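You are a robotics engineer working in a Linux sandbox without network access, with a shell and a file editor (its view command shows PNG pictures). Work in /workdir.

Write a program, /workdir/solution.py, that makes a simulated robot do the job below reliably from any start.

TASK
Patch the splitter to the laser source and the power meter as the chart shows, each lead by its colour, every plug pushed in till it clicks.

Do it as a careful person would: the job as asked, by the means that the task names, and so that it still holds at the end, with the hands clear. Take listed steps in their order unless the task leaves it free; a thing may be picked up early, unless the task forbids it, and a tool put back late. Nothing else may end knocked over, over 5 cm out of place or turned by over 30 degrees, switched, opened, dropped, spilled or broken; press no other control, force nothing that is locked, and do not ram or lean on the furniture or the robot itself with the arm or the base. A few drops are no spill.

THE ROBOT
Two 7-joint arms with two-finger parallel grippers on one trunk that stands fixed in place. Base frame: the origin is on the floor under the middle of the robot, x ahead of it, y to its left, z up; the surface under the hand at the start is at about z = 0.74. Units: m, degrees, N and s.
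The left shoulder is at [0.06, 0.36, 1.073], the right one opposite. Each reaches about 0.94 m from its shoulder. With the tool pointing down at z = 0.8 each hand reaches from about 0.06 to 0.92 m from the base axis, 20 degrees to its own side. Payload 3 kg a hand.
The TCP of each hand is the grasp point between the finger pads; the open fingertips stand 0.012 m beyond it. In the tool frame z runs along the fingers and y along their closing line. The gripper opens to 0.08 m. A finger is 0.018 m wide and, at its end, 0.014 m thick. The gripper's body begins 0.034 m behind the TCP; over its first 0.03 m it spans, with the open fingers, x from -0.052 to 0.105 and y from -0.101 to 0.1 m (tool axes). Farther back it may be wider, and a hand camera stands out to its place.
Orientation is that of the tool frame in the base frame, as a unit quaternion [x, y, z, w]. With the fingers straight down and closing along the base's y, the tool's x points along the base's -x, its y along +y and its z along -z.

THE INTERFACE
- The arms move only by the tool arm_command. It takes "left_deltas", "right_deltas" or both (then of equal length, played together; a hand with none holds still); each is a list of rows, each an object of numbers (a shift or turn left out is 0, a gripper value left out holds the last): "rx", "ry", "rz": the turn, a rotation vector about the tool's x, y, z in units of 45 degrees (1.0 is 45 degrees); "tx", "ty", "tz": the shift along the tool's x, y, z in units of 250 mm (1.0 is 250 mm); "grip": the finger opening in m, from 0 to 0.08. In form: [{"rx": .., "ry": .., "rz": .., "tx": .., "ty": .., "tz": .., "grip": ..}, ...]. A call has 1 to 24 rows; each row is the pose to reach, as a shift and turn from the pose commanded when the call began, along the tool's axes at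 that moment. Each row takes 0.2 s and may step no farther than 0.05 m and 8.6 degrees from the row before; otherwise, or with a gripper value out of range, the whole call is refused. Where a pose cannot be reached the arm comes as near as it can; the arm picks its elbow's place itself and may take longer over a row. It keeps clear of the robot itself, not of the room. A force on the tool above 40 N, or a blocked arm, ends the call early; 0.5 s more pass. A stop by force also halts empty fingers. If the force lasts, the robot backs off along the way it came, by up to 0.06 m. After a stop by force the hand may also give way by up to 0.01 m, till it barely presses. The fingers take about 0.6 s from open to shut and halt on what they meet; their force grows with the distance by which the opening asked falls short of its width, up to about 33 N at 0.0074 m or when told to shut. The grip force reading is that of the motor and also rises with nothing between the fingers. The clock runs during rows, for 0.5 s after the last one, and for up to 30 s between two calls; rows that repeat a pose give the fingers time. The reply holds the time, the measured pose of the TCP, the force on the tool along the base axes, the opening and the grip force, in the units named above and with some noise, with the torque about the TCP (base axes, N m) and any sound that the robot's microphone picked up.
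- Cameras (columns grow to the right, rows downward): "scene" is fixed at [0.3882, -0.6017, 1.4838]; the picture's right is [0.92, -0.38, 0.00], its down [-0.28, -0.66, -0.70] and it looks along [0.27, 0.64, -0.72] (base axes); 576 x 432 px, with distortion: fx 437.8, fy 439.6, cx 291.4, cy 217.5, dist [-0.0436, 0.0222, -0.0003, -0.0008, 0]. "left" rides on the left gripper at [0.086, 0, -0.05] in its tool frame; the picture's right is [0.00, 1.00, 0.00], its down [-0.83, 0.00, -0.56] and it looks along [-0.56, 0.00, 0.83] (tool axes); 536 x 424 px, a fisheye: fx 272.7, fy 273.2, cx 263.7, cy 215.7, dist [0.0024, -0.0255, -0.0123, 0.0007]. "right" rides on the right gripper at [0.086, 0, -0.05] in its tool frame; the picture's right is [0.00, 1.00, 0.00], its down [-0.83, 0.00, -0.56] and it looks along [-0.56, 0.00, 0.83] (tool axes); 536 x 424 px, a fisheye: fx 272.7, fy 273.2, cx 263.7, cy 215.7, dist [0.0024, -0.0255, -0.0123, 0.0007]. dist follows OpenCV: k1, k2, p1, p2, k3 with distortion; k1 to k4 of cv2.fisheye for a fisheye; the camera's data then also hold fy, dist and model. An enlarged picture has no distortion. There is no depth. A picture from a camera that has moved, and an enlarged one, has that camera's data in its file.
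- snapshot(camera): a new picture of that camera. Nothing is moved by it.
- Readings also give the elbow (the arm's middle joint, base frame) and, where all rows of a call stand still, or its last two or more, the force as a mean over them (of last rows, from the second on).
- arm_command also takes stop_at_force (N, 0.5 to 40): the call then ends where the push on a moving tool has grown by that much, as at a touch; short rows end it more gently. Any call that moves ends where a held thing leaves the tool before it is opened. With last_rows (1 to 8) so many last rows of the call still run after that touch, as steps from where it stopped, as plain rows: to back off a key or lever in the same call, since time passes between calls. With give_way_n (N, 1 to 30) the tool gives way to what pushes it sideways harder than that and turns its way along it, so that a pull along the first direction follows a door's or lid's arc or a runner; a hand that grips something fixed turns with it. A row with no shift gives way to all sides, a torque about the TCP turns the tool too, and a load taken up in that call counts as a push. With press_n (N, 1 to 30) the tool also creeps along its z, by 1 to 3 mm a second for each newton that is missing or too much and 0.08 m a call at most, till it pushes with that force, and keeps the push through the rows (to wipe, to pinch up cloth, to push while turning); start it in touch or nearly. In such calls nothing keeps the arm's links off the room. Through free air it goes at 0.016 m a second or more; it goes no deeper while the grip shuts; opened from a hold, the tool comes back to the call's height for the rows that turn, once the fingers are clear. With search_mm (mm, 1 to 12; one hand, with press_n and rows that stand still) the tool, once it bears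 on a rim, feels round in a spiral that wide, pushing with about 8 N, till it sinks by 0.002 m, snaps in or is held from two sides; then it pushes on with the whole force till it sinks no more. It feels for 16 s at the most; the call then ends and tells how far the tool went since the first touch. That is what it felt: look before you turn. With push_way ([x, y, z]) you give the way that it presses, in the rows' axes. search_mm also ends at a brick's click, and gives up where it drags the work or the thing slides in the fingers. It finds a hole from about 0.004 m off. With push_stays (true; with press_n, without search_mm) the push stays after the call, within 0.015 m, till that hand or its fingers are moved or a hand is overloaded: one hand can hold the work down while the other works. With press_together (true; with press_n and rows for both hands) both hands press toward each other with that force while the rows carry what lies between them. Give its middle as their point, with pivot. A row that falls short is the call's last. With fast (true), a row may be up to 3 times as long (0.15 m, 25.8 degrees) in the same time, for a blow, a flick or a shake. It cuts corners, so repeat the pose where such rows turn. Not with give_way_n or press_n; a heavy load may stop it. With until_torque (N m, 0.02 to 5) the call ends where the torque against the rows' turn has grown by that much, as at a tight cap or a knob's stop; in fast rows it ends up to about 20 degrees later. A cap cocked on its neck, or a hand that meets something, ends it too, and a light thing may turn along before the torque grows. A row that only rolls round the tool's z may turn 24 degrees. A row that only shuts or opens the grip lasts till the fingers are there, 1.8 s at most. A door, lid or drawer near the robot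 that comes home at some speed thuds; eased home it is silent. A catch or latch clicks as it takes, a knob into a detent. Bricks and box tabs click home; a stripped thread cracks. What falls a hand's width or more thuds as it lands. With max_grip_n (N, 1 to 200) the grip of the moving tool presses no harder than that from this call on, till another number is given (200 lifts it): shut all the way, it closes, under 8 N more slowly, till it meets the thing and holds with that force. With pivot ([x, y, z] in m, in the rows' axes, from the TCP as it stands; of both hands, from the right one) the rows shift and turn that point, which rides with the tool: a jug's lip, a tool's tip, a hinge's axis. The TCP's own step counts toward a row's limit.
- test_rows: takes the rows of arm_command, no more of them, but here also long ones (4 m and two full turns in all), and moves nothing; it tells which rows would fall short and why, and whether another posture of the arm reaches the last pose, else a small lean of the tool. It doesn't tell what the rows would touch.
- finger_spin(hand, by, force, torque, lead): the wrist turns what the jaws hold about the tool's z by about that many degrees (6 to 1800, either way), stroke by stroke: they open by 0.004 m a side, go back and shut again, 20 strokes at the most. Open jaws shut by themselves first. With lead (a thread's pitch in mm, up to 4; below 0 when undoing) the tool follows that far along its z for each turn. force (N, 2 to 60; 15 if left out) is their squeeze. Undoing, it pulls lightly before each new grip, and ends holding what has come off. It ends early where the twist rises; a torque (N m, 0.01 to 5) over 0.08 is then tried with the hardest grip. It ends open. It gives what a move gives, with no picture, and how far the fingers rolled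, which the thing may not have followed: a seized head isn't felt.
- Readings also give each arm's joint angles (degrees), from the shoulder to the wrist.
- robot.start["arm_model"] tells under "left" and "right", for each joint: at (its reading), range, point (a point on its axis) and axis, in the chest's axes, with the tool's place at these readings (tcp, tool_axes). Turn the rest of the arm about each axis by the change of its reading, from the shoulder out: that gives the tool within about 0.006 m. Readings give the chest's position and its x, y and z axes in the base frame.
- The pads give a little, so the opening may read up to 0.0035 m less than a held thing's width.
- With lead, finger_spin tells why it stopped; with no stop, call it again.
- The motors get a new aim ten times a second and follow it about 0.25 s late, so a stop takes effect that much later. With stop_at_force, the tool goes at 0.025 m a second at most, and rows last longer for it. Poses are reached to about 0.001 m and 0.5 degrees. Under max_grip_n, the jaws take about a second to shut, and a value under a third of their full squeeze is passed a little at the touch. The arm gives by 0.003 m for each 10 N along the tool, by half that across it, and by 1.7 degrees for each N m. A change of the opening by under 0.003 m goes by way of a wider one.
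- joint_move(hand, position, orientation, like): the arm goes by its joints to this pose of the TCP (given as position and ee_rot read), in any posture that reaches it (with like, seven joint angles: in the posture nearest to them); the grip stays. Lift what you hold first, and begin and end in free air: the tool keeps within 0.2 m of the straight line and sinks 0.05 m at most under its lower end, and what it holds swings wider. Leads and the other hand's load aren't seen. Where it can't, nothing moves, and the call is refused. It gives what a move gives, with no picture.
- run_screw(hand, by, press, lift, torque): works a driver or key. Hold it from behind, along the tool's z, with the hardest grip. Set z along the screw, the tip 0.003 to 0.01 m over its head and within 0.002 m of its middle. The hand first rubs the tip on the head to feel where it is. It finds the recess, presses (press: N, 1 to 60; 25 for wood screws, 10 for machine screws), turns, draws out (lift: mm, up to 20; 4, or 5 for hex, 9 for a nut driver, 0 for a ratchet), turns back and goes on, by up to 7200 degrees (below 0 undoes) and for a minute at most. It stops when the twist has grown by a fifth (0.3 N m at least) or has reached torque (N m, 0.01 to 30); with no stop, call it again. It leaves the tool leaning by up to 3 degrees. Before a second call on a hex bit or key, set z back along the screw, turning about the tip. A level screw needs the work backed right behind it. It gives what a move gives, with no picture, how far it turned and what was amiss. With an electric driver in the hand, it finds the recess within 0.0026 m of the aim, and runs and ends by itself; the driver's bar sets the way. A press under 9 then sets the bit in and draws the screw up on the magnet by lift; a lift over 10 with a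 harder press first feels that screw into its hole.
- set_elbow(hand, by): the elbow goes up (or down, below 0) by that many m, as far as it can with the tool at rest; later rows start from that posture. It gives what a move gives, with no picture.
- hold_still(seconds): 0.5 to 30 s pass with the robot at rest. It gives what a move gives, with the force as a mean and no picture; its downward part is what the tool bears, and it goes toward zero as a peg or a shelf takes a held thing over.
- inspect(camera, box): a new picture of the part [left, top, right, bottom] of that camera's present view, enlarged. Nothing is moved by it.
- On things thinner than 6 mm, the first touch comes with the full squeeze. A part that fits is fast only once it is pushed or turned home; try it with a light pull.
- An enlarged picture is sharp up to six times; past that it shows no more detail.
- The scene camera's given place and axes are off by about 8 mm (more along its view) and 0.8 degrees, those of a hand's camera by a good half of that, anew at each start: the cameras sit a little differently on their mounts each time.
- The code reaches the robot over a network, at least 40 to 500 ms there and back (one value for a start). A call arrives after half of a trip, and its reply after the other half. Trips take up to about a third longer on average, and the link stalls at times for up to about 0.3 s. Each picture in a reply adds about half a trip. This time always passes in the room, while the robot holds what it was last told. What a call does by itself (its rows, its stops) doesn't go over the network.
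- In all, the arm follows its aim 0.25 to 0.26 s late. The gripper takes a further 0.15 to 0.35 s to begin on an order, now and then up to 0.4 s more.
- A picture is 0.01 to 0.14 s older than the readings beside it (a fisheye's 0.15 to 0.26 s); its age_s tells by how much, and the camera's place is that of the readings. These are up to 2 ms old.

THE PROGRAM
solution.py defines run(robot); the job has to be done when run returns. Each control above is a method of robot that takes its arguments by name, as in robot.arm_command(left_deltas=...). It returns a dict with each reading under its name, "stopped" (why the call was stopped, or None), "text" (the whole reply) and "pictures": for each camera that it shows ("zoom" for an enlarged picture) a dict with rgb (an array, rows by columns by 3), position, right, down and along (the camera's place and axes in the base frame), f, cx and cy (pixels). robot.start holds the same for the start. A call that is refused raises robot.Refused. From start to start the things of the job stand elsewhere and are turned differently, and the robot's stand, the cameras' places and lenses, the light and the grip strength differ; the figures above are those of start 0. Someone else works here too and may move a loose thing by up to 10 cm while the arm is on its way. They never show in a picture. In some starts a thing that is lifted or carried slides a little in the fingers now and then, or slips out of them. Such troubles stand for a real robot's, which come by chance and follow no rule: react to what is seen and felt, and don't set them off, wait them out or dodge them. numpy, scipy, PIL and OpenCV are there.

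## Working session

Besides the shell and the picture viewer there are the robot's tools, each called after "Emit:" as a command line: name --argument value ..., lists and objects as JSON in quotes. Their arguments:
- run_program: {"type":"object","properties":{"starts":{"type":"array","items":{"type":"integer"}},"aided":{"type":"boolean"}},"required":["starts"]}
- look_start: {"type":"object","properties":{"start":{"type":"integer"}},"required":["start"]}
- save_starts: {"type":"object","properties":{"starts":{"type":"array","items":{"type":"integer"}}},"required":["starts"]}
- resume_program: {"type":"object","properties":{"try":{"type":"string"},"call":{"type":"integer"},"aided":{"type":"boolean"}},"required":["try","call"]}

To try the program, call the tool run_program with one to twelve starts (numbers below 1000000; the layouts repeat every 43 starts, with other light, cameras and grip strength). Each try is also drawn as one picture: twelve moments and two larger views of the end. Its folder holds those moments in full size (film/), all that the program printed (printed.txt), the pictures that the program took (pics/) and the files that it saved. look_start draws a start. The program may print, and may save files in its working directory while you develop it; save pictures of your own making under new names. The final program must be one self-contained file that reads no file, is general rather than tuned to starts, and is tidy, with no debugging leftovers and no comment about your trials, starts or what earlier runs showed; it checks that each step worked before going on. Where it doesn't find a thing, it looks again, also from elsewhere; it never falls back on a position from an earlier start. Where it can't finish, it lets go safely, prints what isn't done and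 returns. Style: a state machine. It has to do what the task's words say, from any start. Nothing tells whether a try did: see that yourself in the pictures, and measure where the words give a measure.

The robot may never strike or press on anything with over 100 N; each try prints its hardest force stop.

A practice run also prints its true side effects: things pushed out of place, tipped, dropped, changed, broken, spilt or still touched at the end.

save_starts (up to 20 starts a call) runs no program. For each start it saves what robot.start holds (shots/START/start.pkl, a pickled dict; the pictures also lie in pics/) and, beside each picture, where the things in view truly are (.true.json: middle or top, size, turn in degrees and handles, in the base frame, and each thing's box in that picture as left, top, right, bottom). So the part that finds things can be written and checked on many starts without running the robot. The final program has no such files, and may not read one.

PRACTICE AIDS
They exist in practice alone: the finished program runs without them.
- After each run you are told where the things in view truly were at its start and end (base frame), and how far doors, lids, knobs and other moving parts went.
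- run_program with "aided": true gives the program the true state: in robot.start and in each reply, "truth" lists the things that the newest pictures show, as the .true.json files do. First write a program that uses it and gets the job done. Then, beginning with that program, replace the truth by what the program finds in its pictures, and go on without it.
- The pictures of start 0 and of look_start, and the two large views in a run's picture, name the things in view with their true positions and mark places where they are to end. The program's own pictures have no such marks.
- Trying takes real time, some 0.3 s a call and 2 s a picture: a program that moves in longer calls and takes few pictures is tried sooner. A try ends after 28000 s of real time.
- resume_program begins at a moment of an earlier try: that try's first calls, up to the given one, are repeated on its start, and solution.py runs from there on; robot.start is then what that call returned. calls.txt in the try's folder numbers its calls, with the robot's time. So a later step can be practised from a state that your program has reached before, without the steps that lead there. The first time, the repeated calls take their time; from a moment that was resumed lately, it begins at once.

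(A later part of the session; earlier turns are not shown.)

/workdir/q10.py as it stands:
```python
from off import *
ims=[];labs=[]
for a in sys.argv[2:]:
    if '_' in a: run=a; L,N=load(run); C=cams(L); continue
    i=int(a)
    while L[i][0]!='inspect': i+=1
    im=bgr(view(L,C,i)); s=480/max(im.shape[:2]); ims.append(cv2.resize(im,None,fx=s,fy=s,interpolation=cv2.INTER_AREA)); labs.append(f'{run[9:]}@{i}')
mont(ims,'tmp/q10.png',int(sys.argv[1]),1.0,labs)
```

Emit:
run_program --starts '[45,49,50,52,54,55,56,57,59,60,62,63]'

```text
start 45: the program ran to its end; ended at 1170 s after 694 calls; force stops 0; side effects: none; picture: runs/022_start45/film.png
truly, at the start (base frame, m): yellow test lead middle [0.542, 0.245, 0.742]; yellow plug middle [0.67, 0.225, 0.744], turned -111.0 degrees; yellow plug middle [0.649, 0.173, 0.744], turned -111.0 degrees; blue test lead middle [0.593, -0.226, 0.742]; blue plug middle [0.721, -0.246, 0.744], turned -111.0 degrees; blue plug middle [0.7, -0.298, 0.744], turned -111.0 degrees; orange test lead middle [0.581, 0.109, 0.742]; orange plug middle [0.71, 0.102, 0.744], turned -106.0 degrees; orange plug middle [0.694, 0.048, 0.744], turned -106.0 degrees; green test lead middle [0.609, -0.47, 0.742]; green plug middle [0.732, -0.429, 0.744], turned -84.0 degrees; green plug middle [0.738, -0.485, 0.744], turned -84.0 degrees; red test lead middle [0.559, -0.12, 0.742]; red plug middle [0.687, -0.117, 0.744], turned -100.0 degrees; red plug middle [0.678, -0.163, 0.744], turned -100.0 degrees; power meter middle [0.845, -0.327, 0.792], turned -91.0 degrees
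truly, at the end (base frame, m): yellow test lead middle [0.64, 0.091, 0.76]; yellow plug middle [0.753, 0.145, 0.782], turned -89.0 degrees; yellow plug middle [0.777, 0.035, 0.782], turned -90.0 degrees; blue test lead middle [0.655, -0.144, 0.759]; blue plug middle [0.778, -0.025, 0.782], turned -90.0 degrees; blue plug middle [0.761, -0.266, 0.782], turned -90.0 degrees; orange test lead middle [0.653, -0.181, 0.76]; orange plug middle [0.777, -0.065, 0.782], turned -90.0 degrees; orange plug middle [0.761, -0.306, 0.782], turned -90.0 degrees; green test lead middle [0.653, -0.225, 0.761]; green plug middle [0.779, -0.105, 0.782], turned -90.0 degrees; green plug middle [0.76, -0.347, 0.782], turned -90.0 degrees; red test lead middle [0.654, -0.263, 0.759]; red plug middle [0.779, -0.145, 0.782], turned -90.0 degrees; red plug middle [0.76, -0.386, 0.782], turned -90.0 degrees; power meter middle [0.845, -0.327, 0.792], turned -90.0 degrees
LIFT: the right hand was stopped on its way
All five leads are patched; every plug clicked and is seen to be home.
began 01:15:50 real 2127 cpu 139 calls 694

start 49: the program ran to its end; ended at 1077 s after 669 calls; force stops 0; side effects: none; picture: runs/022_start49/film.png
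truly, at the start (base frame, m): yellow test lead middle [0.602, 0.189, 0.742]; yellow plug middle [0.731, 0.198, 0.744], turned -99.0 degrees; yellow plug middle [0.722, 0.142, 0.744], turned -99.0 degrees; blue test lead middle [0.601, -0.251, 0.742]; blue plug middle [0.713, -0.186, 0.744], turned -72.0 degrees; blue plug middle [0.73, -0.24, 0.744], turned -72.0 degrees; orange test lead middle [0.56, 0.021, 0.742]; orange plug middle [0.668, 0.091, 0.744], turned -69.0 degrees; orange plug middle [0.688, 0.039, 0.744], turned -69.0 degrees; green test lead middle [0.597, -0.426, 0.742]; green plug middle [0.706, -0.358, 0.744], turned -71.0 degrees; green plug middle [0.725, -0.411, 0.744], turned -71.0 degrees; red test lead middle [0.588, -0.01, 0.742]; red plug middle [0.72, -0.026, 0.744], turned -110.0 degrees; red plug middle [0.693, -0.079, 0.744], turned -105.0 degrees; laser source middle [0.854, 0.154, 0.792], turned -90.0 degrees
truly, at the end (base frame, m): yellow test lead middle [0.634, 0.107, 0.76]; yellow plug middle [0.768, 0.154, 0.782], turned -91.0 degrees; yellow plug middle [0.747, 0.035, 0.782], turned -90.0 degrees; blue test lead middle [0.644, -0.138, 0.759]; blue plug middle [0.747, -0.025, 0.782], turned -89.0 degrees; blue plug middle [0.777, -0.249, 0.782], turned -93.0 degrees; orange test lead middle [0.644, -0.181, 0.761]; orange plug middle [0.75, -0.065, 0.782], turned -89.0 degrees; orange plug middle [0.776, -0.289, 0.782], turned -92.0 degrees; green test lead middle [0.641, -0.223, 0.761]; green plug middle [0.749, -0.105, 0.782], turned -88.0 degrees; green plug middle [0.771, -0.329, 0.782], turned -93.0 degrees; red test lead middle [0.642, -0.259, 0.759]; red plug middle [0.748, -0.145, 0.782], turned -89.0 degrees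; red plug middle [0.771, -0.369, 0.782], turned -93.0 degrees; power meter middle [0.858, -0.313, 0.792], turned -93.0 degrees
All five leads are patched; every plug clicked and is seen to be home.
began 01:17:07 real 2051 cpu 134 calls 669

start 50: the program ran to its end; ended at 1191 s after 655 calls; force stops 0; side effects: none; picture: runs/022_start50/film.png
truly, at the start (base frame, m): yellow test lead middle [0.583, 0.194, 0.742]; yellow plug middle [0.709, 0.225, 0.744], turned -89.0 degrees; yellow plug middle [0.71, 0.169, 0.744], turned -89.0 degrees; blue test lead middle [0.574, -0.164, 0.742]; blue plug middle [0.693, -0.216, 0.744], turned -126.0 degrees; blue plug middle [0.66, -0.261, 0.744], turned -126.0 degrees; orange test lead middle [0.523, 0.003, 0.743]; orange plug middle [0.653, 0.029, 0.744], turned -93.0 degrees; orange plug middle [0.645, -0.03, 0.744], turned -88.0 degrees; green test lead middle [0.544, -0.445, 0.742]; green plug middle [0.664, -0.398, 0.744], turned -82.0 degrees; green plug middle [0.673, -0.454, 0.744], turned -82.0 degrees; red test lead middle [0.538, -0.107, 0.743]; red plug middle [0.666, -0.093, 0.744], turned -96.0 degrees; red plug middle [0.66, -0.149, 0.744], turned -96.0 degrees; laser source middle [0.851, 0.152, 0.792], turned -87.0 degrees
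truly, at the end (base frame, m): yellow test lead middle [0.643, 0.098, 0.76]; yellow plug middle [0.766, 0.148, 0.782], turned -87.0 degrees; yellow plug middle [0.77, 0.038, 0.782], turned -92.0 degrees; blue test lead middle [0.648, -0.137, 0.759]; blue plug middle [0.769, -0.022, 0.782], turned -91.0 degrees; blue plug middle [0.759, -0.26, 0.782], turned -92.0 degrees; orange test lead middle [0.648, -0.176, 0.761]; orange plug middle [0.769, -0.062, 0.782], turned -91.0 degrees; orange plug middle [0.76, -0.3, 0.782], turned -92.0 degrees; green test lead middle [0.647, -0.22, 0.761]; green plug middle [0.769, -0.102, 0.782], turned -91.0 degrees; green plug middle [0.758, -0.34, 0.782], turned -91.0 degrees; red test lead middle [0.645, -0.258, 0.759]; red plug middle [0.766, -0.142, 0.782], turned -91.0 degrees; red plug middle [0.756, -0.38, 0.782], turned -92.0 degrees; power meter middle [0.844, -0.322, 0.792], turned -91.0 degrees
All five leads are patched; every plug clicked and is seen to be home.
began 01:17:08 real 2076 cpu 134 calls 655

start 52: the program ran to its end; ended at 1034 s after 650 calls; force stops 0; side effects: none; picture: runs/022_start52/film.png
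truly, at the start (base frame, m): yellow test lead middle [0.533, 0.222, 0.742]; yellow plug middle [0.659, 0.249, 0.744], turned -90.0 degrees; yellow plug middle [0.659, 0.193, 0.744], turned -90.0 degrees; blue test lead middle [0.558, -0.269, 0.742]; blue plug middle [0.658, -0.188, 0.744], turned -66.0 degrees; blue plug middle [0.685, -0.238, 0.744], turned -65.0 degrees; orange test lead middle [0.611, 0.048, 0.742]; orange plug middle [0.73, 0.098, 0.744], turned -80.0 degrees; orange plug middle [0.74, 0.043, 0.744], turned -80.0 degrees; green test lead middle [0.549, -0.327, 0.742]; green plug middle [0.678, -0.316, 0.744], turned -95.0 degrees; green plug middle [0.671, -0.372, 0.744], turned -96.0 degrees; red test lead middle [0.61, -0.116, 0.742]; red plug middle [0.73, -0.068, 0.744], turned -81.0 degrees; red plug middle [0.739, -0.124, 0.744], turned -81.0 degrees; laser source middle [0.837, 0.222, 0.792], turned -86.0 degrees
truly, at the end (base frame, m): yellow test lead middle [0.64, 0.149, 0.761]; yellow plug middle [0.753, 0.216, 0.782], turned -86.0 degrees; yellow plug middle [0.776, 0.085, 0.783], turned -90.0 degrees; blue test lead middle [0.662, -0.097, 0.759]; blue plug middle [0.778, 0.025, 0.782], turned -90.0 degrees; blue plug middle [0.777, -0.219, 0.782], turned -92.0 degrees; orange test lead middle [0.659, -0.137, 0.761]; orange plug middle [0.776, -0.015, 0.782], turned -90.0 degrees; orange plug middle [0.774, -0.259, 0.782], turned -92.0 degrees; green test lead middle [0.66, -0.174, 0.761]; green plug middle [0.777, -0.055, 0.782], turned -90.0 degrees; green plug middle [0.774, -0.299, 0.782], turned -92.0 degrees; red test lead middle [0.659, -0.214, 0.759]; red plug middle [0.779, -0.095, 0.782], turned -90.0 degrees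; red plug middle [0.77, -0.339, 0.782], turned -93.0 degrees; laser source middle [0.837, 0.222, 0.792], turned -86.0 degrees
All five leads are patched; every plug clicked and is seen to be home.
began 01:16:27 real 1975 cpu 133 calls 650

start 54: the program ran to its end; ended at 1186 s after 672 calls; force stops 0; side effects: none; picture: runs/022_start54/film.png
truly, at the start (base frame, m): yellow test lead middle [0.527, 0.155, 0.742]; yellow plug middle [0.637, 0.223, 0.744], turned -71.0 degrees; yellow plug middle [0.655, 0.171, 0.744], turned -71.0 degrees; blue test lead middle [0.564, -0.236, 0.742]; blue plug middle [0.673, -0.167, 0.744], turned -72.0 degrees; blue plug middle [0.692, -0.22, 0.744], turned -71.0 degrees; orange test lead middle [0.573, 0.125, 0.743]; orange plug middle [0.698, 0.135, 0.744], turned -95.0 degrees; orange plug middle [0.698, 0.083, 0.744], turned -101.0 degrees; green test lead middle [0.543, -0.265, 0.743]; green plug middle [0.66, -0.322, 0.744], turned -128.0 degrees; green plug middle [0.624, -0.365, 0.744], turned -128.0 degrees; red test lead middle [0.596, 0.019, 0.742]; red plug middle [0.72, -0.017, 0.744], turned -118.0 degrees; red plug middle [0.693, -0.066, 0.744], turned -118.0 degrees; laser source middle [0.838, 0.212, 0.792], turned -79.0 degrees
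truly, at the end (base frame, m): yellow test lead middle [0.636, 0.139, 0.76]; yellow plug middle [0.755, 0.196, 0.781], turned -80.0 degrees; yellow plug middle [0.767, 0.082, 0.782], turned -95.0 degrees; blue test lead middle [0.641, -0.096, 0.759]; blue plug middle [0.762, 0.022, 0.782], turned -94.0 degrees; blue plug middle [0.749, -0.216, 0.782], turned -87.0 degrees; orange test lead middle [0.641, -0.135, 0.761]; orange plug middle [0.759, -0.018, 0.782], turned -94.0 degrees; orange plug middle [0.754, -0.256, 0.782], turned -86.0 degrees; green test lead middle [0.64, -0.176, 0.761]; green plug middle [0.757, -0.058, 0.782], turned -94.0 degrees; green plug middle [0.755, -0.296, 0.782], turned -86.0 degrees; red test lead middle [0.641, -0.217, 0.759]; red plug middle [0.752, -0.098, 0.782], turned -94.0 degrees; red plug middle [0.759, -0.336, 0.782], turned -86.0 degrees; laser source middle [0.838, 0.212, 0.792], turned -79.0 degrees
LIFT: the fingers missed the blue lead
LIFT: the fingers missed the blue lead
All five leads are patched; every plug clicked and is seen to be home.
began 01:15:50 real 2141 cpu 145 calls 672

start 55: the program ran to its end; ended at 1093 s after 648 calls; force stops 0; side effects: none; picture: runs/022_start55/film.png
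truly, at the start (base frame, m): yellow test lead middle [0.575, 0.265, 0.742]; yellow plug middle [0.703, 0.245, 0.744], turned -111.0 degrees; yellow plug middle [0.682, 0.193, 0.744], turned -111.0 degrees; blue test lead middle [0.612, -0.316, 0.742]; blue plug middle [0.733, -0.271, 0.744], turned -82.0 degrees; blue plug middle [0.741, -0.326, 0.744], turned -82.0 degrees; orange test lead middle [0.554, 0.078, 0.742]; orange plug middle [0.683, 0.086, 0.744], turned -99.0 degrees; orange plug middle [0.674, 0.03, 0.744], turned -99.0 degrees; green test lead middle [0.573, -0.384, 0.742]; green plug middle [0.701, -0.396, 0.744], turned -108.0 degrees; green plug middle [0.684, -0.449, 0.744], turned -108.0 degrees; red test lead middle [0.558, -0.13, 0.742]; red plug middle [0.686, -0.121, 0.744], turned -98.0 degrees; red plug middle [0.678, -0.176, 0.744], turned -98.0 degrees; laser source middle [0.841, 0.157, 0.792], turned -92.0 degrees
truly, at the end (base frame, m): yellow test lead middle [0.628, 0.103, 0.759]; yellow plug middle [0.755, 0.161, 0.782], turned -92.0 degrees; yellow plug middle [0.747, 0.028, 0.782], turned -89.0 degrees; blue test lead middle [0.645, -0.155, 0.76]; blue plug middle [0.748, -0.032, 0.782], turned -89.0 degrees; blue plug middle [0.777, -0.26, 0.782], turned -90.0 degrees; orange test lead middle [0.647, -0.194, 0.761]; orange plug middle [0.749, -0.072, 0.782], turned -89.0 degrees; orange plug middle [0.779, -0.3, 0.782], turned -90.0 degrees; green test lead middle [0.647, -0.234, 0.761]; green plug middle [0.75, -0.112, 0.782], turned -89.0 degrees; green plug middle [0.778, -0.34, 0.782], turned -90.0 degrees; red test lead middle [0.647, -0.271, 0.758]; red plug middle [0.751, -0.152, 0.782], turned -89.0 degrees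; red plug middle [0.777, -0.38, 0.782], turned -90.0 degrees; power meter middle [0.862, -0.32, 0.792], turned -90.0 degrees
All five leads are patched; every plug clicked and is seen to be home.
began 01:17:01 real 1997 cpu 132 calls 648

start 56: the program ran to its end; ended at 1154 s after 659 calls; force stops 0; side effects: none; picture: runs/022_start56/film.png
truly, at the start (base frame, m): yellow test lead middle [0.578, 0.35, 0.742]; yellow plug middle [0.707, 0.359, 0.744], turned -99.0 degrees; yellow plug middle [0.699, 0.304, 0.744], turned -99.0 degrees; blue test lead middle [0.583, -0.044, 0.743]; blue plug middle [0.712, -0.031, 0.744], turned -97.0 degrees; blue plug middle [0.705, -0.086, 0.744], turned -97.0 degrees; orange test lead middle [0.549, 0.143, 0.742]; orange plug middle [0.669, 0.19, 0.744], turned -81.0 degrees; orange plug middle [0.678, 0.135, 0.744], turned -81.0 degrees; green test lead middle [0.579, -0.308, 0.742]; green plug middle [0.671, -0.217, 0.744], turned -58.0 degrees; green plug middle [0.701, -0.264, 0.744], turned -58.0 degrees; red test lead middle [0.603, 0.021, 0.742]; red plug middle [0.726, 0.06, 0.744], turned -85.0 degrees; red plug middle [0.731, 0.004, 0.744], turned -85.0 degrees; laser source middle [0.852, 0.315, 0.792], turned -90.0 degrees
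truly, at the end (base frame, m): yellow test lead middle [0.647, 0.259, 0.759]; yellow plug middle [0.767, 0.315, 0.781], turned -90.0 degrees; yellow plug middle [0.776, 0.193, 0.782], turned -91.0 degrees; blue test lead middle [0.658, 0.014, 0.759]; blue plug middle [0.774, 0.133, 0.782], turned -91.0 degrees; blue plug middle [0.773, -0.109, 0.782], turned -90.0 degrees; orange test lead middle [0.658, -0.026, 0.761]; orange plug middle [0.775, 0.093, 0.782], turned -91.0 degrees; orange plug middle [0.773, -0.149, 0.782], turned -90.0 degrees; green test lead middle [0.656, -0.066, 0.762]; green plug middle [0.772, 0.053, 0.782], turned -91.0 degrees; green plug middle [0.771, -0.189, 0.782], turned -90.0 degrees; red test lead middle [0.656, -0.107, 0.758]; red plug middle [0.771, 0.013, 0.782], turned -91.0 degrees; red plug middle [0.771, -0.229, 0.782], turned -90.0 degrees; laser source middle [0.852, 0.315, 0.792], turned -90.0 degrees
All five leads are patched; every plug clicked and is seen to be home.
began 01:16:25 real 2087 cpu 124 calls 659

start 57: the program ran to its end; ended at 1291 s after 656 calls; force stops 0; side effects: none; picture: runs/022_start57/film.png
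truly, at the start (base frame, m): yellow test lead middle [0.549, 0.173, 0.742]; yellow plug middle [0.653, 0.249, 0.744], turned -66.0 degrees; yellow plug middle [0.676, 0.199, 0.744], turned -67.0 degrees; blue test lead middle [0.538, -0.237, 0.742]; blue plug middle [0.63, -0.146, 0.744], turned -58.0 degrees; blue plug middle [0.66, -0.193, 0.744], turned -58.0 degrees; orange test lead middle [0.55, 0.106, 0.742]; orange plug middle [0.678, 0.12, 0.744], turned -96.0 degrees; orange plug middle [0.672, 0.065, 0.744], turned -96.0 degrees; green test lead middle [0.624, -0.35, 0.742]; green plug middle [0.742, -0.297, 0.744], turned -78.0 degrees; green plug middle [0.753, -0.352, 0.744], turned -78.0 degrees; red test lead middle [0.61, -0.03, 0.742]; red plug middle [0.736, -0.057, 0.744], turned -115.0 degrees; red plug middle [0.713, -0.108, 0.744], turned -115.0 degrees; laser source middle [0.846, 0.25, 0.792], turned -93.0 degrees
truly, at the end (base frame, m): yellow test lead middle [0.641, 0.189, 0.76]; yellow plug middle [0.763, 0.255, 0.782], turned -95.0 degrees; yellow plug middle [0.767, 0.128, 0.782], turned -87.0 degrees; blue test lead middle [0.654, -0.048, 0.759]; blue plug middle [0.768, 0.068, 0.782], turned -87.0 degrees; blue plug middle [0.776, -0.16, 0.782], turned -90.0 degrees; orange test lead middle [0.655, -0.089, 0.76]; orange plug middle [0.771, 0.028, 0.782], turned -87.0 degrees; orange plug middle [0.776, -0.2, 0.782], turned -90.0 degrees; green test lead middle [0.657, -0.131, 0.761]; green plug middle [0.773, -0.012, 0.782], turned -87.0 degrees; green plug middle [0.778, -0.24, 0.782], turned -90.0 degrees; red test lead middle [0.658, -0.171, 0.759]; red plug middle [0.774, -0.052, 0.782], turned -86.0 degrees; red plug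 middle [0.777, -0.28, 0.782], turned -90.0 degrees; laser source middle [0.846, 0.25, 0.792], turned -93.0 degrees
All five leads are patched; every plug clicked and is seen to be home.
began 01:15:49 real 2218 cpu 134 calls 656

start 59: the program ran to its end; ended at 989 s after 634 calls; force stops 0; side effects: none; picture: runs/022_start59/film.png
truly, at the start (base frame, m): yellow test lead middle [0.572, 0.254, 0.742]; yellow plug middle [0.695, 0.214, 0.744], turned -120.0 degrees; yellow plug middle [0.667, 0.166, 0.744], turned -120.0 degrees; blue test lead middle [0.544, -0.24, 0.743]; blue plug middle [0.672, -0.216, 0.744], turned -92.0 degrees; blue plug middle [0.668, -0.272, 0.744], turned -92.0 degrees; orange test lead middle [0.607, 0.082, 0.742]; orange plug middle [0.735, 0.102, 0.744], turned -94.0 degrees; orange plug middle [0.731, 0.046, 0.744], turned -94.0 degrees; green test lead middle [0.495, -0.314, 0.742]; green plug middle [0.622, -0.337, 0.744], turned -113.0 degrees; green plug middle [0.6, -0.388, 0.744], turned -113.0 degrees; red test lead middle [0.612, -0.14, 0.742]; red plug middle [0.701, -0.047, 0.744], turned -56.0 degrees; red plug middle [0.732, -0.093, 0.744], turned -56.0 degrees; laser source middle [0.845, 0.2, 0.792], turned -85.0 degrees
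truly, at the end (base frame, m): yellow test lead middle [0.642, 0.136, 0.759]; yellow plug middle [0.759, 0.193, 0.782], turned -86.0 degrees; yellow plug middle [0.774, 0.076, 0.782], turned -92.0 degrees; blue test lead middle [0.651, -0.092, 0.759]; blue plug middle [0.772, 0.016, 0.782], turned -92.0 degrees; blue plug middle [0.765, -0.213, 0.782], turned -95.0 degrees; orange test lead middle [0.647, -0.131, 0.761]; orange plug middle [0.77, -0.024, 0.782], turned -92.0 degrees; orange plug middle [0.76, -0.253, 0.782], turned -95.0 degrees; green test lead middle [0.644, -0.171, 0.761]; green plug middle [0.768, -0.064, 0.782], turned -92.0 degrees; green plug middle [0.756, -0.293, 0.782], turned -95.0 degrees; red test lead middle [0.644, -0.211, 0.759]; red plug middle [0.767, -0.104, 0.782], turned -92.0 degrees; red plug middle [0.755, -0.333, 0.782], turned -95.0 degrees; laser source middle [0.845, 0.2, 0.792], turned -85.0 degrees
All five leads are patched; every plug clicked and is seen to be home.
began 01:17:01 real 1931 cpu 135 calls 634

start 60: the program ran to its end; ended at 1076 s after 690 calls; force stops 0; side effects: none; picture: runs/022_start60/film.png
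truly, at the start (base frame, m): yellow test lead middle [0.516, 0.136, 0.743]; yellow plug middle [0.63, 0.195, 0.744], turned -75.0 degrees; yellow plug middle [0.645, 0.141, 0.744], turned -75.0 degrees; blue test lead middle [0.574, -0.276, 0.742]; blue plug middle [0.697, -0.236, 0.744], turned -84.0 degrees; blue plug middle [0.702, -0.292, 0.744], turned -85.0 degrees; orange test lead middle [0.542, 0.059, 0.742]; orange plug middle [0.671, 0.048, 0.744], turned -107.0 degrees; orange plug middle [0.654, -0.005, 0.744], turned -107.0 degrees; green test lead middle [0.585, -0.436, 0.742]; green plug middle [0.693, -0.365, 0.744], turned -69.0 degrees; green plug middle [0.713, -0.417, 0.744], turned -69.0 degrees; red test lead middle [0.575, -0.176, 0.742]; red plug middle [0.667, -0.085, 0.744], turned -57.0 degrees; red plug middle [0.697, -0.132, 0.744], turned -57.0 degrees; laser source middle [0.858, 0.15, 0.792], turned -88.0 degrees
truly, at the end (base frame, m): yellow test lead middle [0.641, 0.089, 0.761]; yellow plug middle [0.758, 0.033, 0.782], turned 91.0 degrees; yellow plug middle [0.774, 0.147, 0.782], turned 91.0 degrees; blue test lead middle [0.644, -0.148, 0.759]; blue plug middle [0.76, -0.028, 0.782], turned -89.0 degrees; blue plug middle [0.759, -0.265, 0.782], turned -87.0 degrees; orange test lead middle [0.644, -0.19, 0.76]; orange plug middle [0.76, -0.068, 0.782], turned -89.0 degrees; orange plug middle [0.76, -0.305, 0.782], turned -87.0 degrees; green test lead middle [0.645, -0.23, 0.761]; green plug middle [0.76, -0.107, 0.782], turned -89.0 degrees; green plug middle [0.762, -0.345, 0.782], turned -87.0 degrees; red test lead middle [0.647, -0.271, 0.759]; red plug middle [0.76, -0.148, 0.782], turned -89.0 degrees; red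 plug middle [0.764, -0.385, 0.782], turned -87.0 degrees; power meter middle [0.847, -0.321, 0.792], turned -87.0 degrees
All five leads are patched; every plug clicked and is seen to be home.
began 01:15:49 real 2028 cpu 140 calls 690

start 62: the program ran to its end; ended at 1330 s after 651 calls; force stops 0; side effects: none; picture: runs/022_start62/film.png
truly, at the start (base frame, m): yellow test lead middle [0.548, 0.2, 0.742]; yellow plug middle [0.676, 0.19, 0.744], turned -107.0 degrees; yellow plug middle [0.66, 0.136, 0.744], turned -107.0 degrees; blue test lead middle [0.503, -0.274, 0.742]; blue plug middle [0.621, -0.22, 0.744], turned -78.0 degrees; blue plug middle [0.632, -0.275, 0.744], turned -78.0 degrees; orange test lead middle [0.557, 0.077, 0.742]; orange plug middle [0.684, 0.099, 0.744], turned -92.0 degrees; orange plug middle [0.681, 0.043, 0.744], turned -92.0 degrees; green test lead middle [0.555, -0.369, 0.742]; green plug middle [0.68, -0.335, 0.744], turned -87.0 degrees; green plug middle [0.682, -0.391, 0.744], turned -87.0 degrees; red test lead middle [0.619, -0.072, 0.742]; red plug middle [0.738, -0.021, 0.744], turned -79.0 degrees; red plug middle [0.748, -0.076, 0.744], turned -79.0 degrees; power meter middle [0.848, -0.325, 0.792], turned -87.0 degrees
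truly, at the end (base frame, m): yellow test lead middle [0.644, 0.093, 0.76]; yellow plug middle [0.762, 0.154, 0.782], turned -84.0 degrees; yellow plug middle [0.777, 0.035, 0.782], turned -90.0 degrees; blue test lead middle [0.655, -0.145, 0.759]; blue plug middle [0.779, -0.025, 0.782], turned -90.0 degrees; blue plug middle [0.76, -0.269, 0.782], turned -87.0 degrees; orange test lead middle [0.655, -0.19, 0.761]; orange plug middle [0.777, -0.065, 0.782], turned -89.0 degrees; orange plug middle [0.763, -0.309, 0.782], turned -87.0 degrees; green test lead middle [0.657, -0.228, 0.761]; green plug middle [0.779, -0.105, 0.782], turned -90.0 degrees; green plug middle [0.765, -0.349, 0.782], turned -87.0 degrees; red test lead middle [0.656, -0.267, 0.759]; red plug middle [0.776, -0.145, 0.782], turned -90.0 degrees; red plug middle [0.765, -0.389, 0.782], turned -87.0 degrees; power meter middle [0.848, -0.325, 0.792], turned -87.0 degrees
All five leads are patched; every plug clicked and is seen to be home.
began 01:16:21 real 2217 cpu 129 calls 651

start 63: the program ran to its end; ended at 1198 s after 822 calls; force stops 0; side effects: none; picture: runs/022_start63/film.png
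truly, at the start (base frame, m): yellow test lead middle [0.519, 0.344, 0.742]; yellow plug middle [0.646, 0.366, 0.744], turned -93.0 degrees; yellow plug middle [0.644, 0.31, 0.744], turned -93.0 degrees; blue test lead middle [0.595, -0.128, 0.742]; blue plug middle [0.719, -0.091, 0.744], turned -86.0 degrees; blue plug middle [0.723, -0.147, 0.744], turned -86.0 degrees; orange test lead middle [0.545, 0.145, 0.742]; orange plug middle [0.673, 0.159, 0.744], turned -96.0 degrees; orange plug middle [0.667, 0.103, 0.744], turned -96.0 degrees; green test lead middle [0.579, -0.266, 0.742]; green plug middle [0.708, -0.275, 0.744], turned -106.0 degrees; green plug middle [0.692, -0.329, 0.744], turned -106.0 degrees; red test lead middle [0.618, 0.042, 0.742]; red plug middle [0.745, 0.064, 0.744], turned -93.0 degrees; red plug middle [0.742, 0.008, 0.744], turned -93.0 degrees; laser source middle [0.834, 0.313, 0.792], turned -89.0 degrees
truly, at the end (base frame, m): yellow test lead middle [0.639, 0.247, 0.76]; yellow plug middle [0.749, 0.312, 0.782], turned -89.0 degrees; yellow plug middle [0.777, 0.186, 0.782], turned -91.0 degrees; blue test lead middle [0.657, 0.013, 0.759]; blue plug middle [0.777, 0.125, 0.781], turned -90.0 degrees; blue plug middle [0.772, -0.11, 0.782], turned -98.0 degrees; orange test lead middle [0.655, -0.026, 0.76]; orange plug middle [0.779, 0.085, 0.782], turned -90.0 degrees; orange plug middle [0.767, -0.15, 0.782], turned -97.0 degrees; green test lead middle [0.652, -0.065, 0.761]; green plug middle [0.777, 0.045, 0.782], turned -90.0 degrees; green plug middle [0.762, -0.19, 0.782], turned -97.0 degrees; red test lead middle [0.65, -0.102, 0.759]; red plug middle [0.777, 0.005, 0.782], turned -90.0 degrees; red plug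 middle [0.756, -0.229, 0.782], turned -97.0 degrees; laser source middle [0.834, 0.313, 0.792], turned -89.0 degrees
ALIGN: socket IN is not seen
ALIGN: socket IN is not seen
PUSH: no click at socket IN, 6 mm past its mouth
All five leads are patched; every plug clicked and is seen to be home.
began 01:16:19 real 2256 cpu 143 calls 822
```

```bash
cd /workdir && cp -r src tmp/src_v22 && python3 rep.py 022_start45 022_start54 022_start60 022_start63 | cut -c1-220
```

```text
022_start45 
[41] 13p LIFT red (478,-117) s-238 y88 c3.5 gap2.1 @51 to (511,-346) 
[68] 12p red(513,-375,-2)->D rr s-3 y-2 t20 c0.0 gap8.2 @86 CAR | aim -6.3,0.0,-0.3 REL@107 d11 F-6,-1,2 
[118] 12p red(542,-294,56)->4 rr s-7 y56 t20 c0.4 gap8.1 @136 CAR | aim -5.1,-0.0,-0.1 REL@154 d12 F-1,-1,-1 
[167] 11p LIFT blue (459,-240) s-238 y137 c3.3 gap2.0 @177 !!lift@178: the right hand was stopped on its way 
[187] 10p LIFT blue (470,-252) s-248 y135 c3.8 gap1.2 @197 to (509,-144) 
[212] 11p blue(506,-186,1)->A rr s-3 y1 t20 c0.0 gap8.3 @229 CAR | aim -3.0,-0.1,0.2 REL@256 d9 F-6,2,-1 
[269] 10p blue(528,-102,76)->1 rr s-3 y76 t20 c0.3 gap8.2 @284 CAR | aim -5.2,0.1,0.5 REL@305 d10 F-6,-0,2 
[316] 9p LIFT orange (502,123) s-238 y87 c3.4 gap1.7 @325 to (511,-186) 
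[340] 7p orange(513,-148,1)->2 rr s-3 y1 t20 c0.0 gap8.3 @354 CAR | aim -4.1,0.1,0.1 REL@377 d10 F-7,-0,2 
[388] 6p orange(531,-228,-83)->B rr s-3 y-83 t20 c0.3 gap8.5 @402 CAR | aim -5.1,0.4,0.4 REL@423 d12 F-7,0,1 
[434] 5p LIFT green (530,-472) s-238 y88 c3.2 gap1.9 @443 to (511,-226) 
[460] 6p green(513,-265,-1)->C rr s-3 y-1 t20 c0.0 gap8.4 @476 CAR | aim -5.5,-0.3,-0.2 REL@497 d11 F-6,-0,1 
[510] 4p green(530,-186,78)->3 rr s-3 y78 t20 c0.3 gap8.3 @526 CAR | aim -4.1,-0.2,0.5 REL@547 d11 F-7,-1,0 
[558] 3p LIFT yellow (465,268) s-238 y-103 c3.2 gap1.8 @567 to (511,90) 
[582] 2p yellow(512,135,2)->OUT ll s-3 y2 t20 c0.0 gap8.6 @596 CAR | aim -3.3,0.1,0.2 REL@623 d9 F-7,1,1 
[634] 1p yellow(535,38,-68)->IN ll s-11 y-68 t20 c0.9 gap7.8 @650 CAR | aim -3.2,-0.6,0.2 REL@676 d11 F-6,-1,1 
[681] 1p 
022_start54 
[41] 13p LIFT red (522,50) s-238 y70 c3.4 gap1.8 @51 to (503,-106) 
[66] 14p red(495,-52,3)->4 rr s-3 y3 t20 c0.0 gap8.3 @81 CAR | aim -5.4,0.3,-0.1 REL@101 d11 F-7,-0,1 
[112] 13p red(533,-158,-45)->D rr s-3 y-45 t20 c0.2 gap8.3 @127 CAR | aim -4.6,-0.1,-0.2 REL@145 d13 F-0,-1,2 
[156] 12p !!grasp@166: the fingers missed the blue lead !!lift@166: the fingers missed the blue lead 
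[174] 10p !!grasp@184: the fingers missed the blue lead !!lift@184: the fingers missed the blue lead 
[194] 9p LIFT blue (496,-272) s-258 y117 c6.8 gap1.6 @204 to (503,-86) 
[219] 9p blue(495,-125,0)->A rr s-3 y0 t20 c0.0 gap8.3 @233 CAR | aim -3.4,0.1,0.2 REL@257 d11 F-5,-2,0 
[268] 8p blue(528,-51,78)->1 rr s-3 y78 t20 c0.3 gap7.8 @282 CAR | aim -5.3,-0.1,0.1 REL@300 d14 F-2,-0,-0 
[311] 7p LIFT orange (483,133) s-238 y-90 c3.2 gap1.1 @320 to (482,-116) 
[335] 6p orange(493,-93,3)->2 rr s-3 y3 t20 c0.0 gap8.2 @349 CAR | aim -4.5,-0.5,0.8 REL@370 d12 F-6,1,-0 
[381] 5p orange(506,-158,-69)->B rr s-3 y-69 t20 c0.3 gap8.3 @395 CAR | aim -5.2,0.1,0.3 REL@413 d11 F-1,-0,2 
[424] 4p LIFT green (460,-226) s-238 y73 c3.4 gap1.3 @433 to (503,-176) 
[448] 4p green(505,-136,1)->3 rr s-3 y1 t20 c0.0 gap8.0 @462 CAR | aim -4.3,0.3,0.4 REL@483 d12 F-2,-0,0 
[494] 3p green(519,-219,-81)->C rr s-3 y-81 t20 c0.3 gap8.0 @508 CAR | aim -3.9,0.2,-0.3 REL@532 d11 F-7,1,1 
[543] 2p LIFT yellow (433,127) s-238 y-85 c3.1 gap1.1 @552 to (503,141) 
[567] 2p yellow(501,182,0)->OUT ll s-3 y0 t20 c0.0 gap8.2 @581 CAR | aim -4.4,-0.4,-0.2 REL@605 d10 F-8,1,2 
[618] 1p yellow(526,78,-69)->IN ll s-3 y-69 t20 c0.3 gap8.1 @633 CAR | aim -4.3,-0.2,0.2 REL@654 d13 F-0,1,-0 
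[659] 1p 
022_start60 
[41] 12p LIFT red (504,-213) s-238 y110 c3.2 gap1.9 @51 to (513,-145) 
[66] 13p red(508,-110,-0)->4 rr s-3 y-0 t20 c0.0 gap8.6 @81 CAR | aim -4.7,0.2,0.1 REL@101 d9 F-7,-0,1 
[112] 10p red(535,-199,-18)->D rr s-19 y-38 t20 c2.6 gap4.4 @127 LAY 
[142] 12p red(610,-175,-18)->D rr s-3 y-18 t20 c0.1 gap8.3 @158 CAR | aim -5.6,-0.2,0.3 REL@178 d10 F-6,-0,-1 
[189] 11p LIFT blue (487,-296) s-238 y92 c3.2 gap1.6 @198 to (513,-125) 
[213] 10p blue(512,-92,1)->1 rr s-3 y1 t20 c0.0 gap8.4 @227 CAR | aim -5.0,0.2,0.1 REL@248 d12 F-7,-1,3 
[261] 9p blue(535,-179,-76)->A rr s-3 y-76 t20 c0.3 gap8.7 @275 CAR | aim -5.1,-0.1,0.6 REL@295 d10 F-7,-2,1 
[306] 8p LIFT orange (474,99) s-228 y56 c3.5 gap1.6 @315 to (513,-185) 
[330] 6p LIFT orange (305,-196) s-238 y89 c3.2 gap1.6 @339 to (513,-75) 
[356] 6p orange(512,-42,2)->2 rr s-3 y2 t20 c0.0 gap8.5 @370 CAR | aim -5.1,0.2,0.0 REL@391 d10 F-7,-1,2 
[402] 5p orange(551,-139,-48)->B rr s-3 y-48 t20 c0.2 gap8.3 @416 CAR | aim -4.9,-0.3,0.1 REL@436 d10 F-7,0,1 
[447] 5p LIFT yellow (374,-268) s-238 y85 c3.1 gap1.6 @456 to (513,91) 
[471] 4p yellow(512,54,-1)->IN ll s-3 y-1 t20 c0.0 gap8.7 @485 CAR | aim -5.1,-0.3,-0.2 REL@505 d10 F-7,1,2 
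[516] 3p yellow(528,143,83)->OUT ll s-3 y73 t20 c0.6 gap8.6 @530 CAR | aim -5.0,-0.1,0.4 REL@551 d9 F-7,0,1 
[562] 2p LIFT green (508,-463) s-238 y101 c3.2 gap1.7 @571 to (513,-225) 
[588] 3p green(516,-268,-2)->C rr s-3 y-2 t20 c0.0 gap8.3 @604 CAR | aim -5.3,-0.1,0.0 REL@624 d11 F-6,1,-1 
[637] 1p green(531,-190,78)->3 rr s-3 y78 t20 c0.3 gap8.5 @652 CAR | aim -4.6,-0.4,0.3 REL@672 d10 F-6,-1,0 
[677] 1p 
022_start63 
[42] 11p LIFT red (538,53) s-238 y75 c3.1 gap1.6 @52 to (511,-5) 
[67] 12p red(506,32,1)->4 ll s-3 y1 t20 c0.0 gap8.2 @82 CAR | aim -3.4,-0.1,0.5 REL@111 d10 F-7,2,1 
[122] 10p red(535,-57,-28)->D rr s-3 y-28 t20 c0.2 gap8.0 @137 CAR | aim -4.4,-0.1,-0.1 REL@157 d9 F-7,1,2 
[168] 9p LIFT orange (465,147) s-238 y-84 c3.1 gap1.7 @178 to (491,-15) 
[193] 8p orange(497,24,3)->2 ll s-3 y3 t20 c0.0 gap8.1 @207 CAR | aim -3.0,-0.2,0.4 REL@225 d13 F0,-0,-1 
[236] 7p orange(513,-63,-91)->B rr s-3 y-71 t20 c0.9 gap8.1 @250 CAR | aim -2.6,0.5,0.8 REL@277 d10 F-7,-0,1 
[288] 6p LIFT blue (513,-131) s-238 y81 c3.1 gap2.4 @298 to (511,25) 
[313] 6p blue(506,-21,-3)->A rr s-3 y-3 t20 c0.0 gap8.0 @328 CAR | aim -4.8,-0.1,0.4 REL@350 d12 F-7,-2,4 
[361] 5p blue(536,55,79)->1 ll s-11 y69 t20 c1.2 gap7.7 @375 CAR | aim -6.2,-0.5,-0.0 REL@396 d9 F-7,2,2 
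[407] 4p LIFT green (505,-239) s-238 y65 c3.1 gap1.4 @416 to (511,-75) 
[431] 4p green(512,-115,-2)->C rr s-3 y-2 t20 c0.0 gap8.0 @445 CAR | aim -6.0,0.3,0.1 REL@466 d10 F-7,-2,2 
[477] 3p green(532,-30,75)->3 ll s-3 y65 t20 c0.6 gap8.0 @491 CAR | aim -3.2,0.5,0.0 REL@515 d10 F-7,2,3 
[526] 2p LIFT yellow (440,340) s-238 y-84 c3.1 gap2.1 @536 to (511,247) 
[553] 2p yellow(517,285,0)->OUT ll s-3 y0 t20 c0.0 gap8.3 @570 CAR | aim -2.7,0.1,0.3 REL@597 d10 F-7,-1,2 
[608] 1p yellow(531,195,-69)->IN ll s-15 y-69 t20 c1.5 gap8.0 @625 CAR !!align@640: socket IN is not seen 
[654] 1p yellow(667,179,-10)->IN ll s-15 y-10 t20 c1.2 gap7.7 @671 CAR !!align@686: socket IN is not seen 
[702] 1p yellow(668,179,-10)->IN ll s-3 y-10 t20 c2.8 gap8.2 @719 LAY 
[734] 1p yellow(637,181,-10)->IN ll s-15 y-10 t20 c1.2 gap7.7 @751 CAR | aim -2.4,-0.0,0.1 CAR@778 d-16 F0,-0,-1 | aim -4.5,0.1,-0.2 REL@804 d15 F-7,0,1 
[809] 1p 
```

View /workdir/runs/022_start63/film.png

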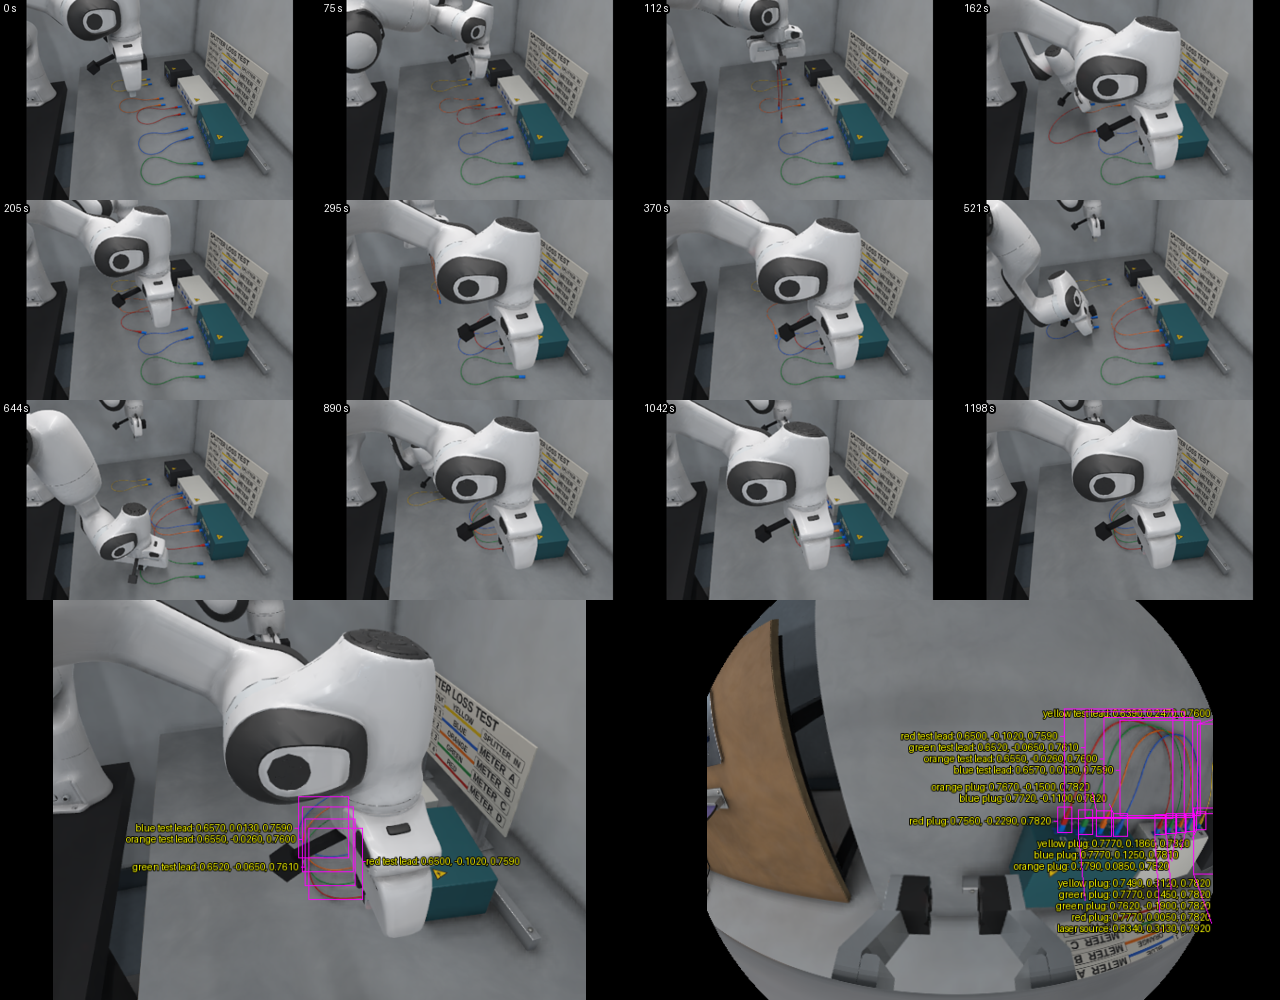

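```bash
cd /workdir && python3 top.py 022_start60 41 112 306 330 356 447 022_start54 156 174 194 022_start45 167 187 212 && python3 q10.py 6 022_start63 627 630 633 636 639 640 756 760 764 768 772 776
```

```text
(no output)
```

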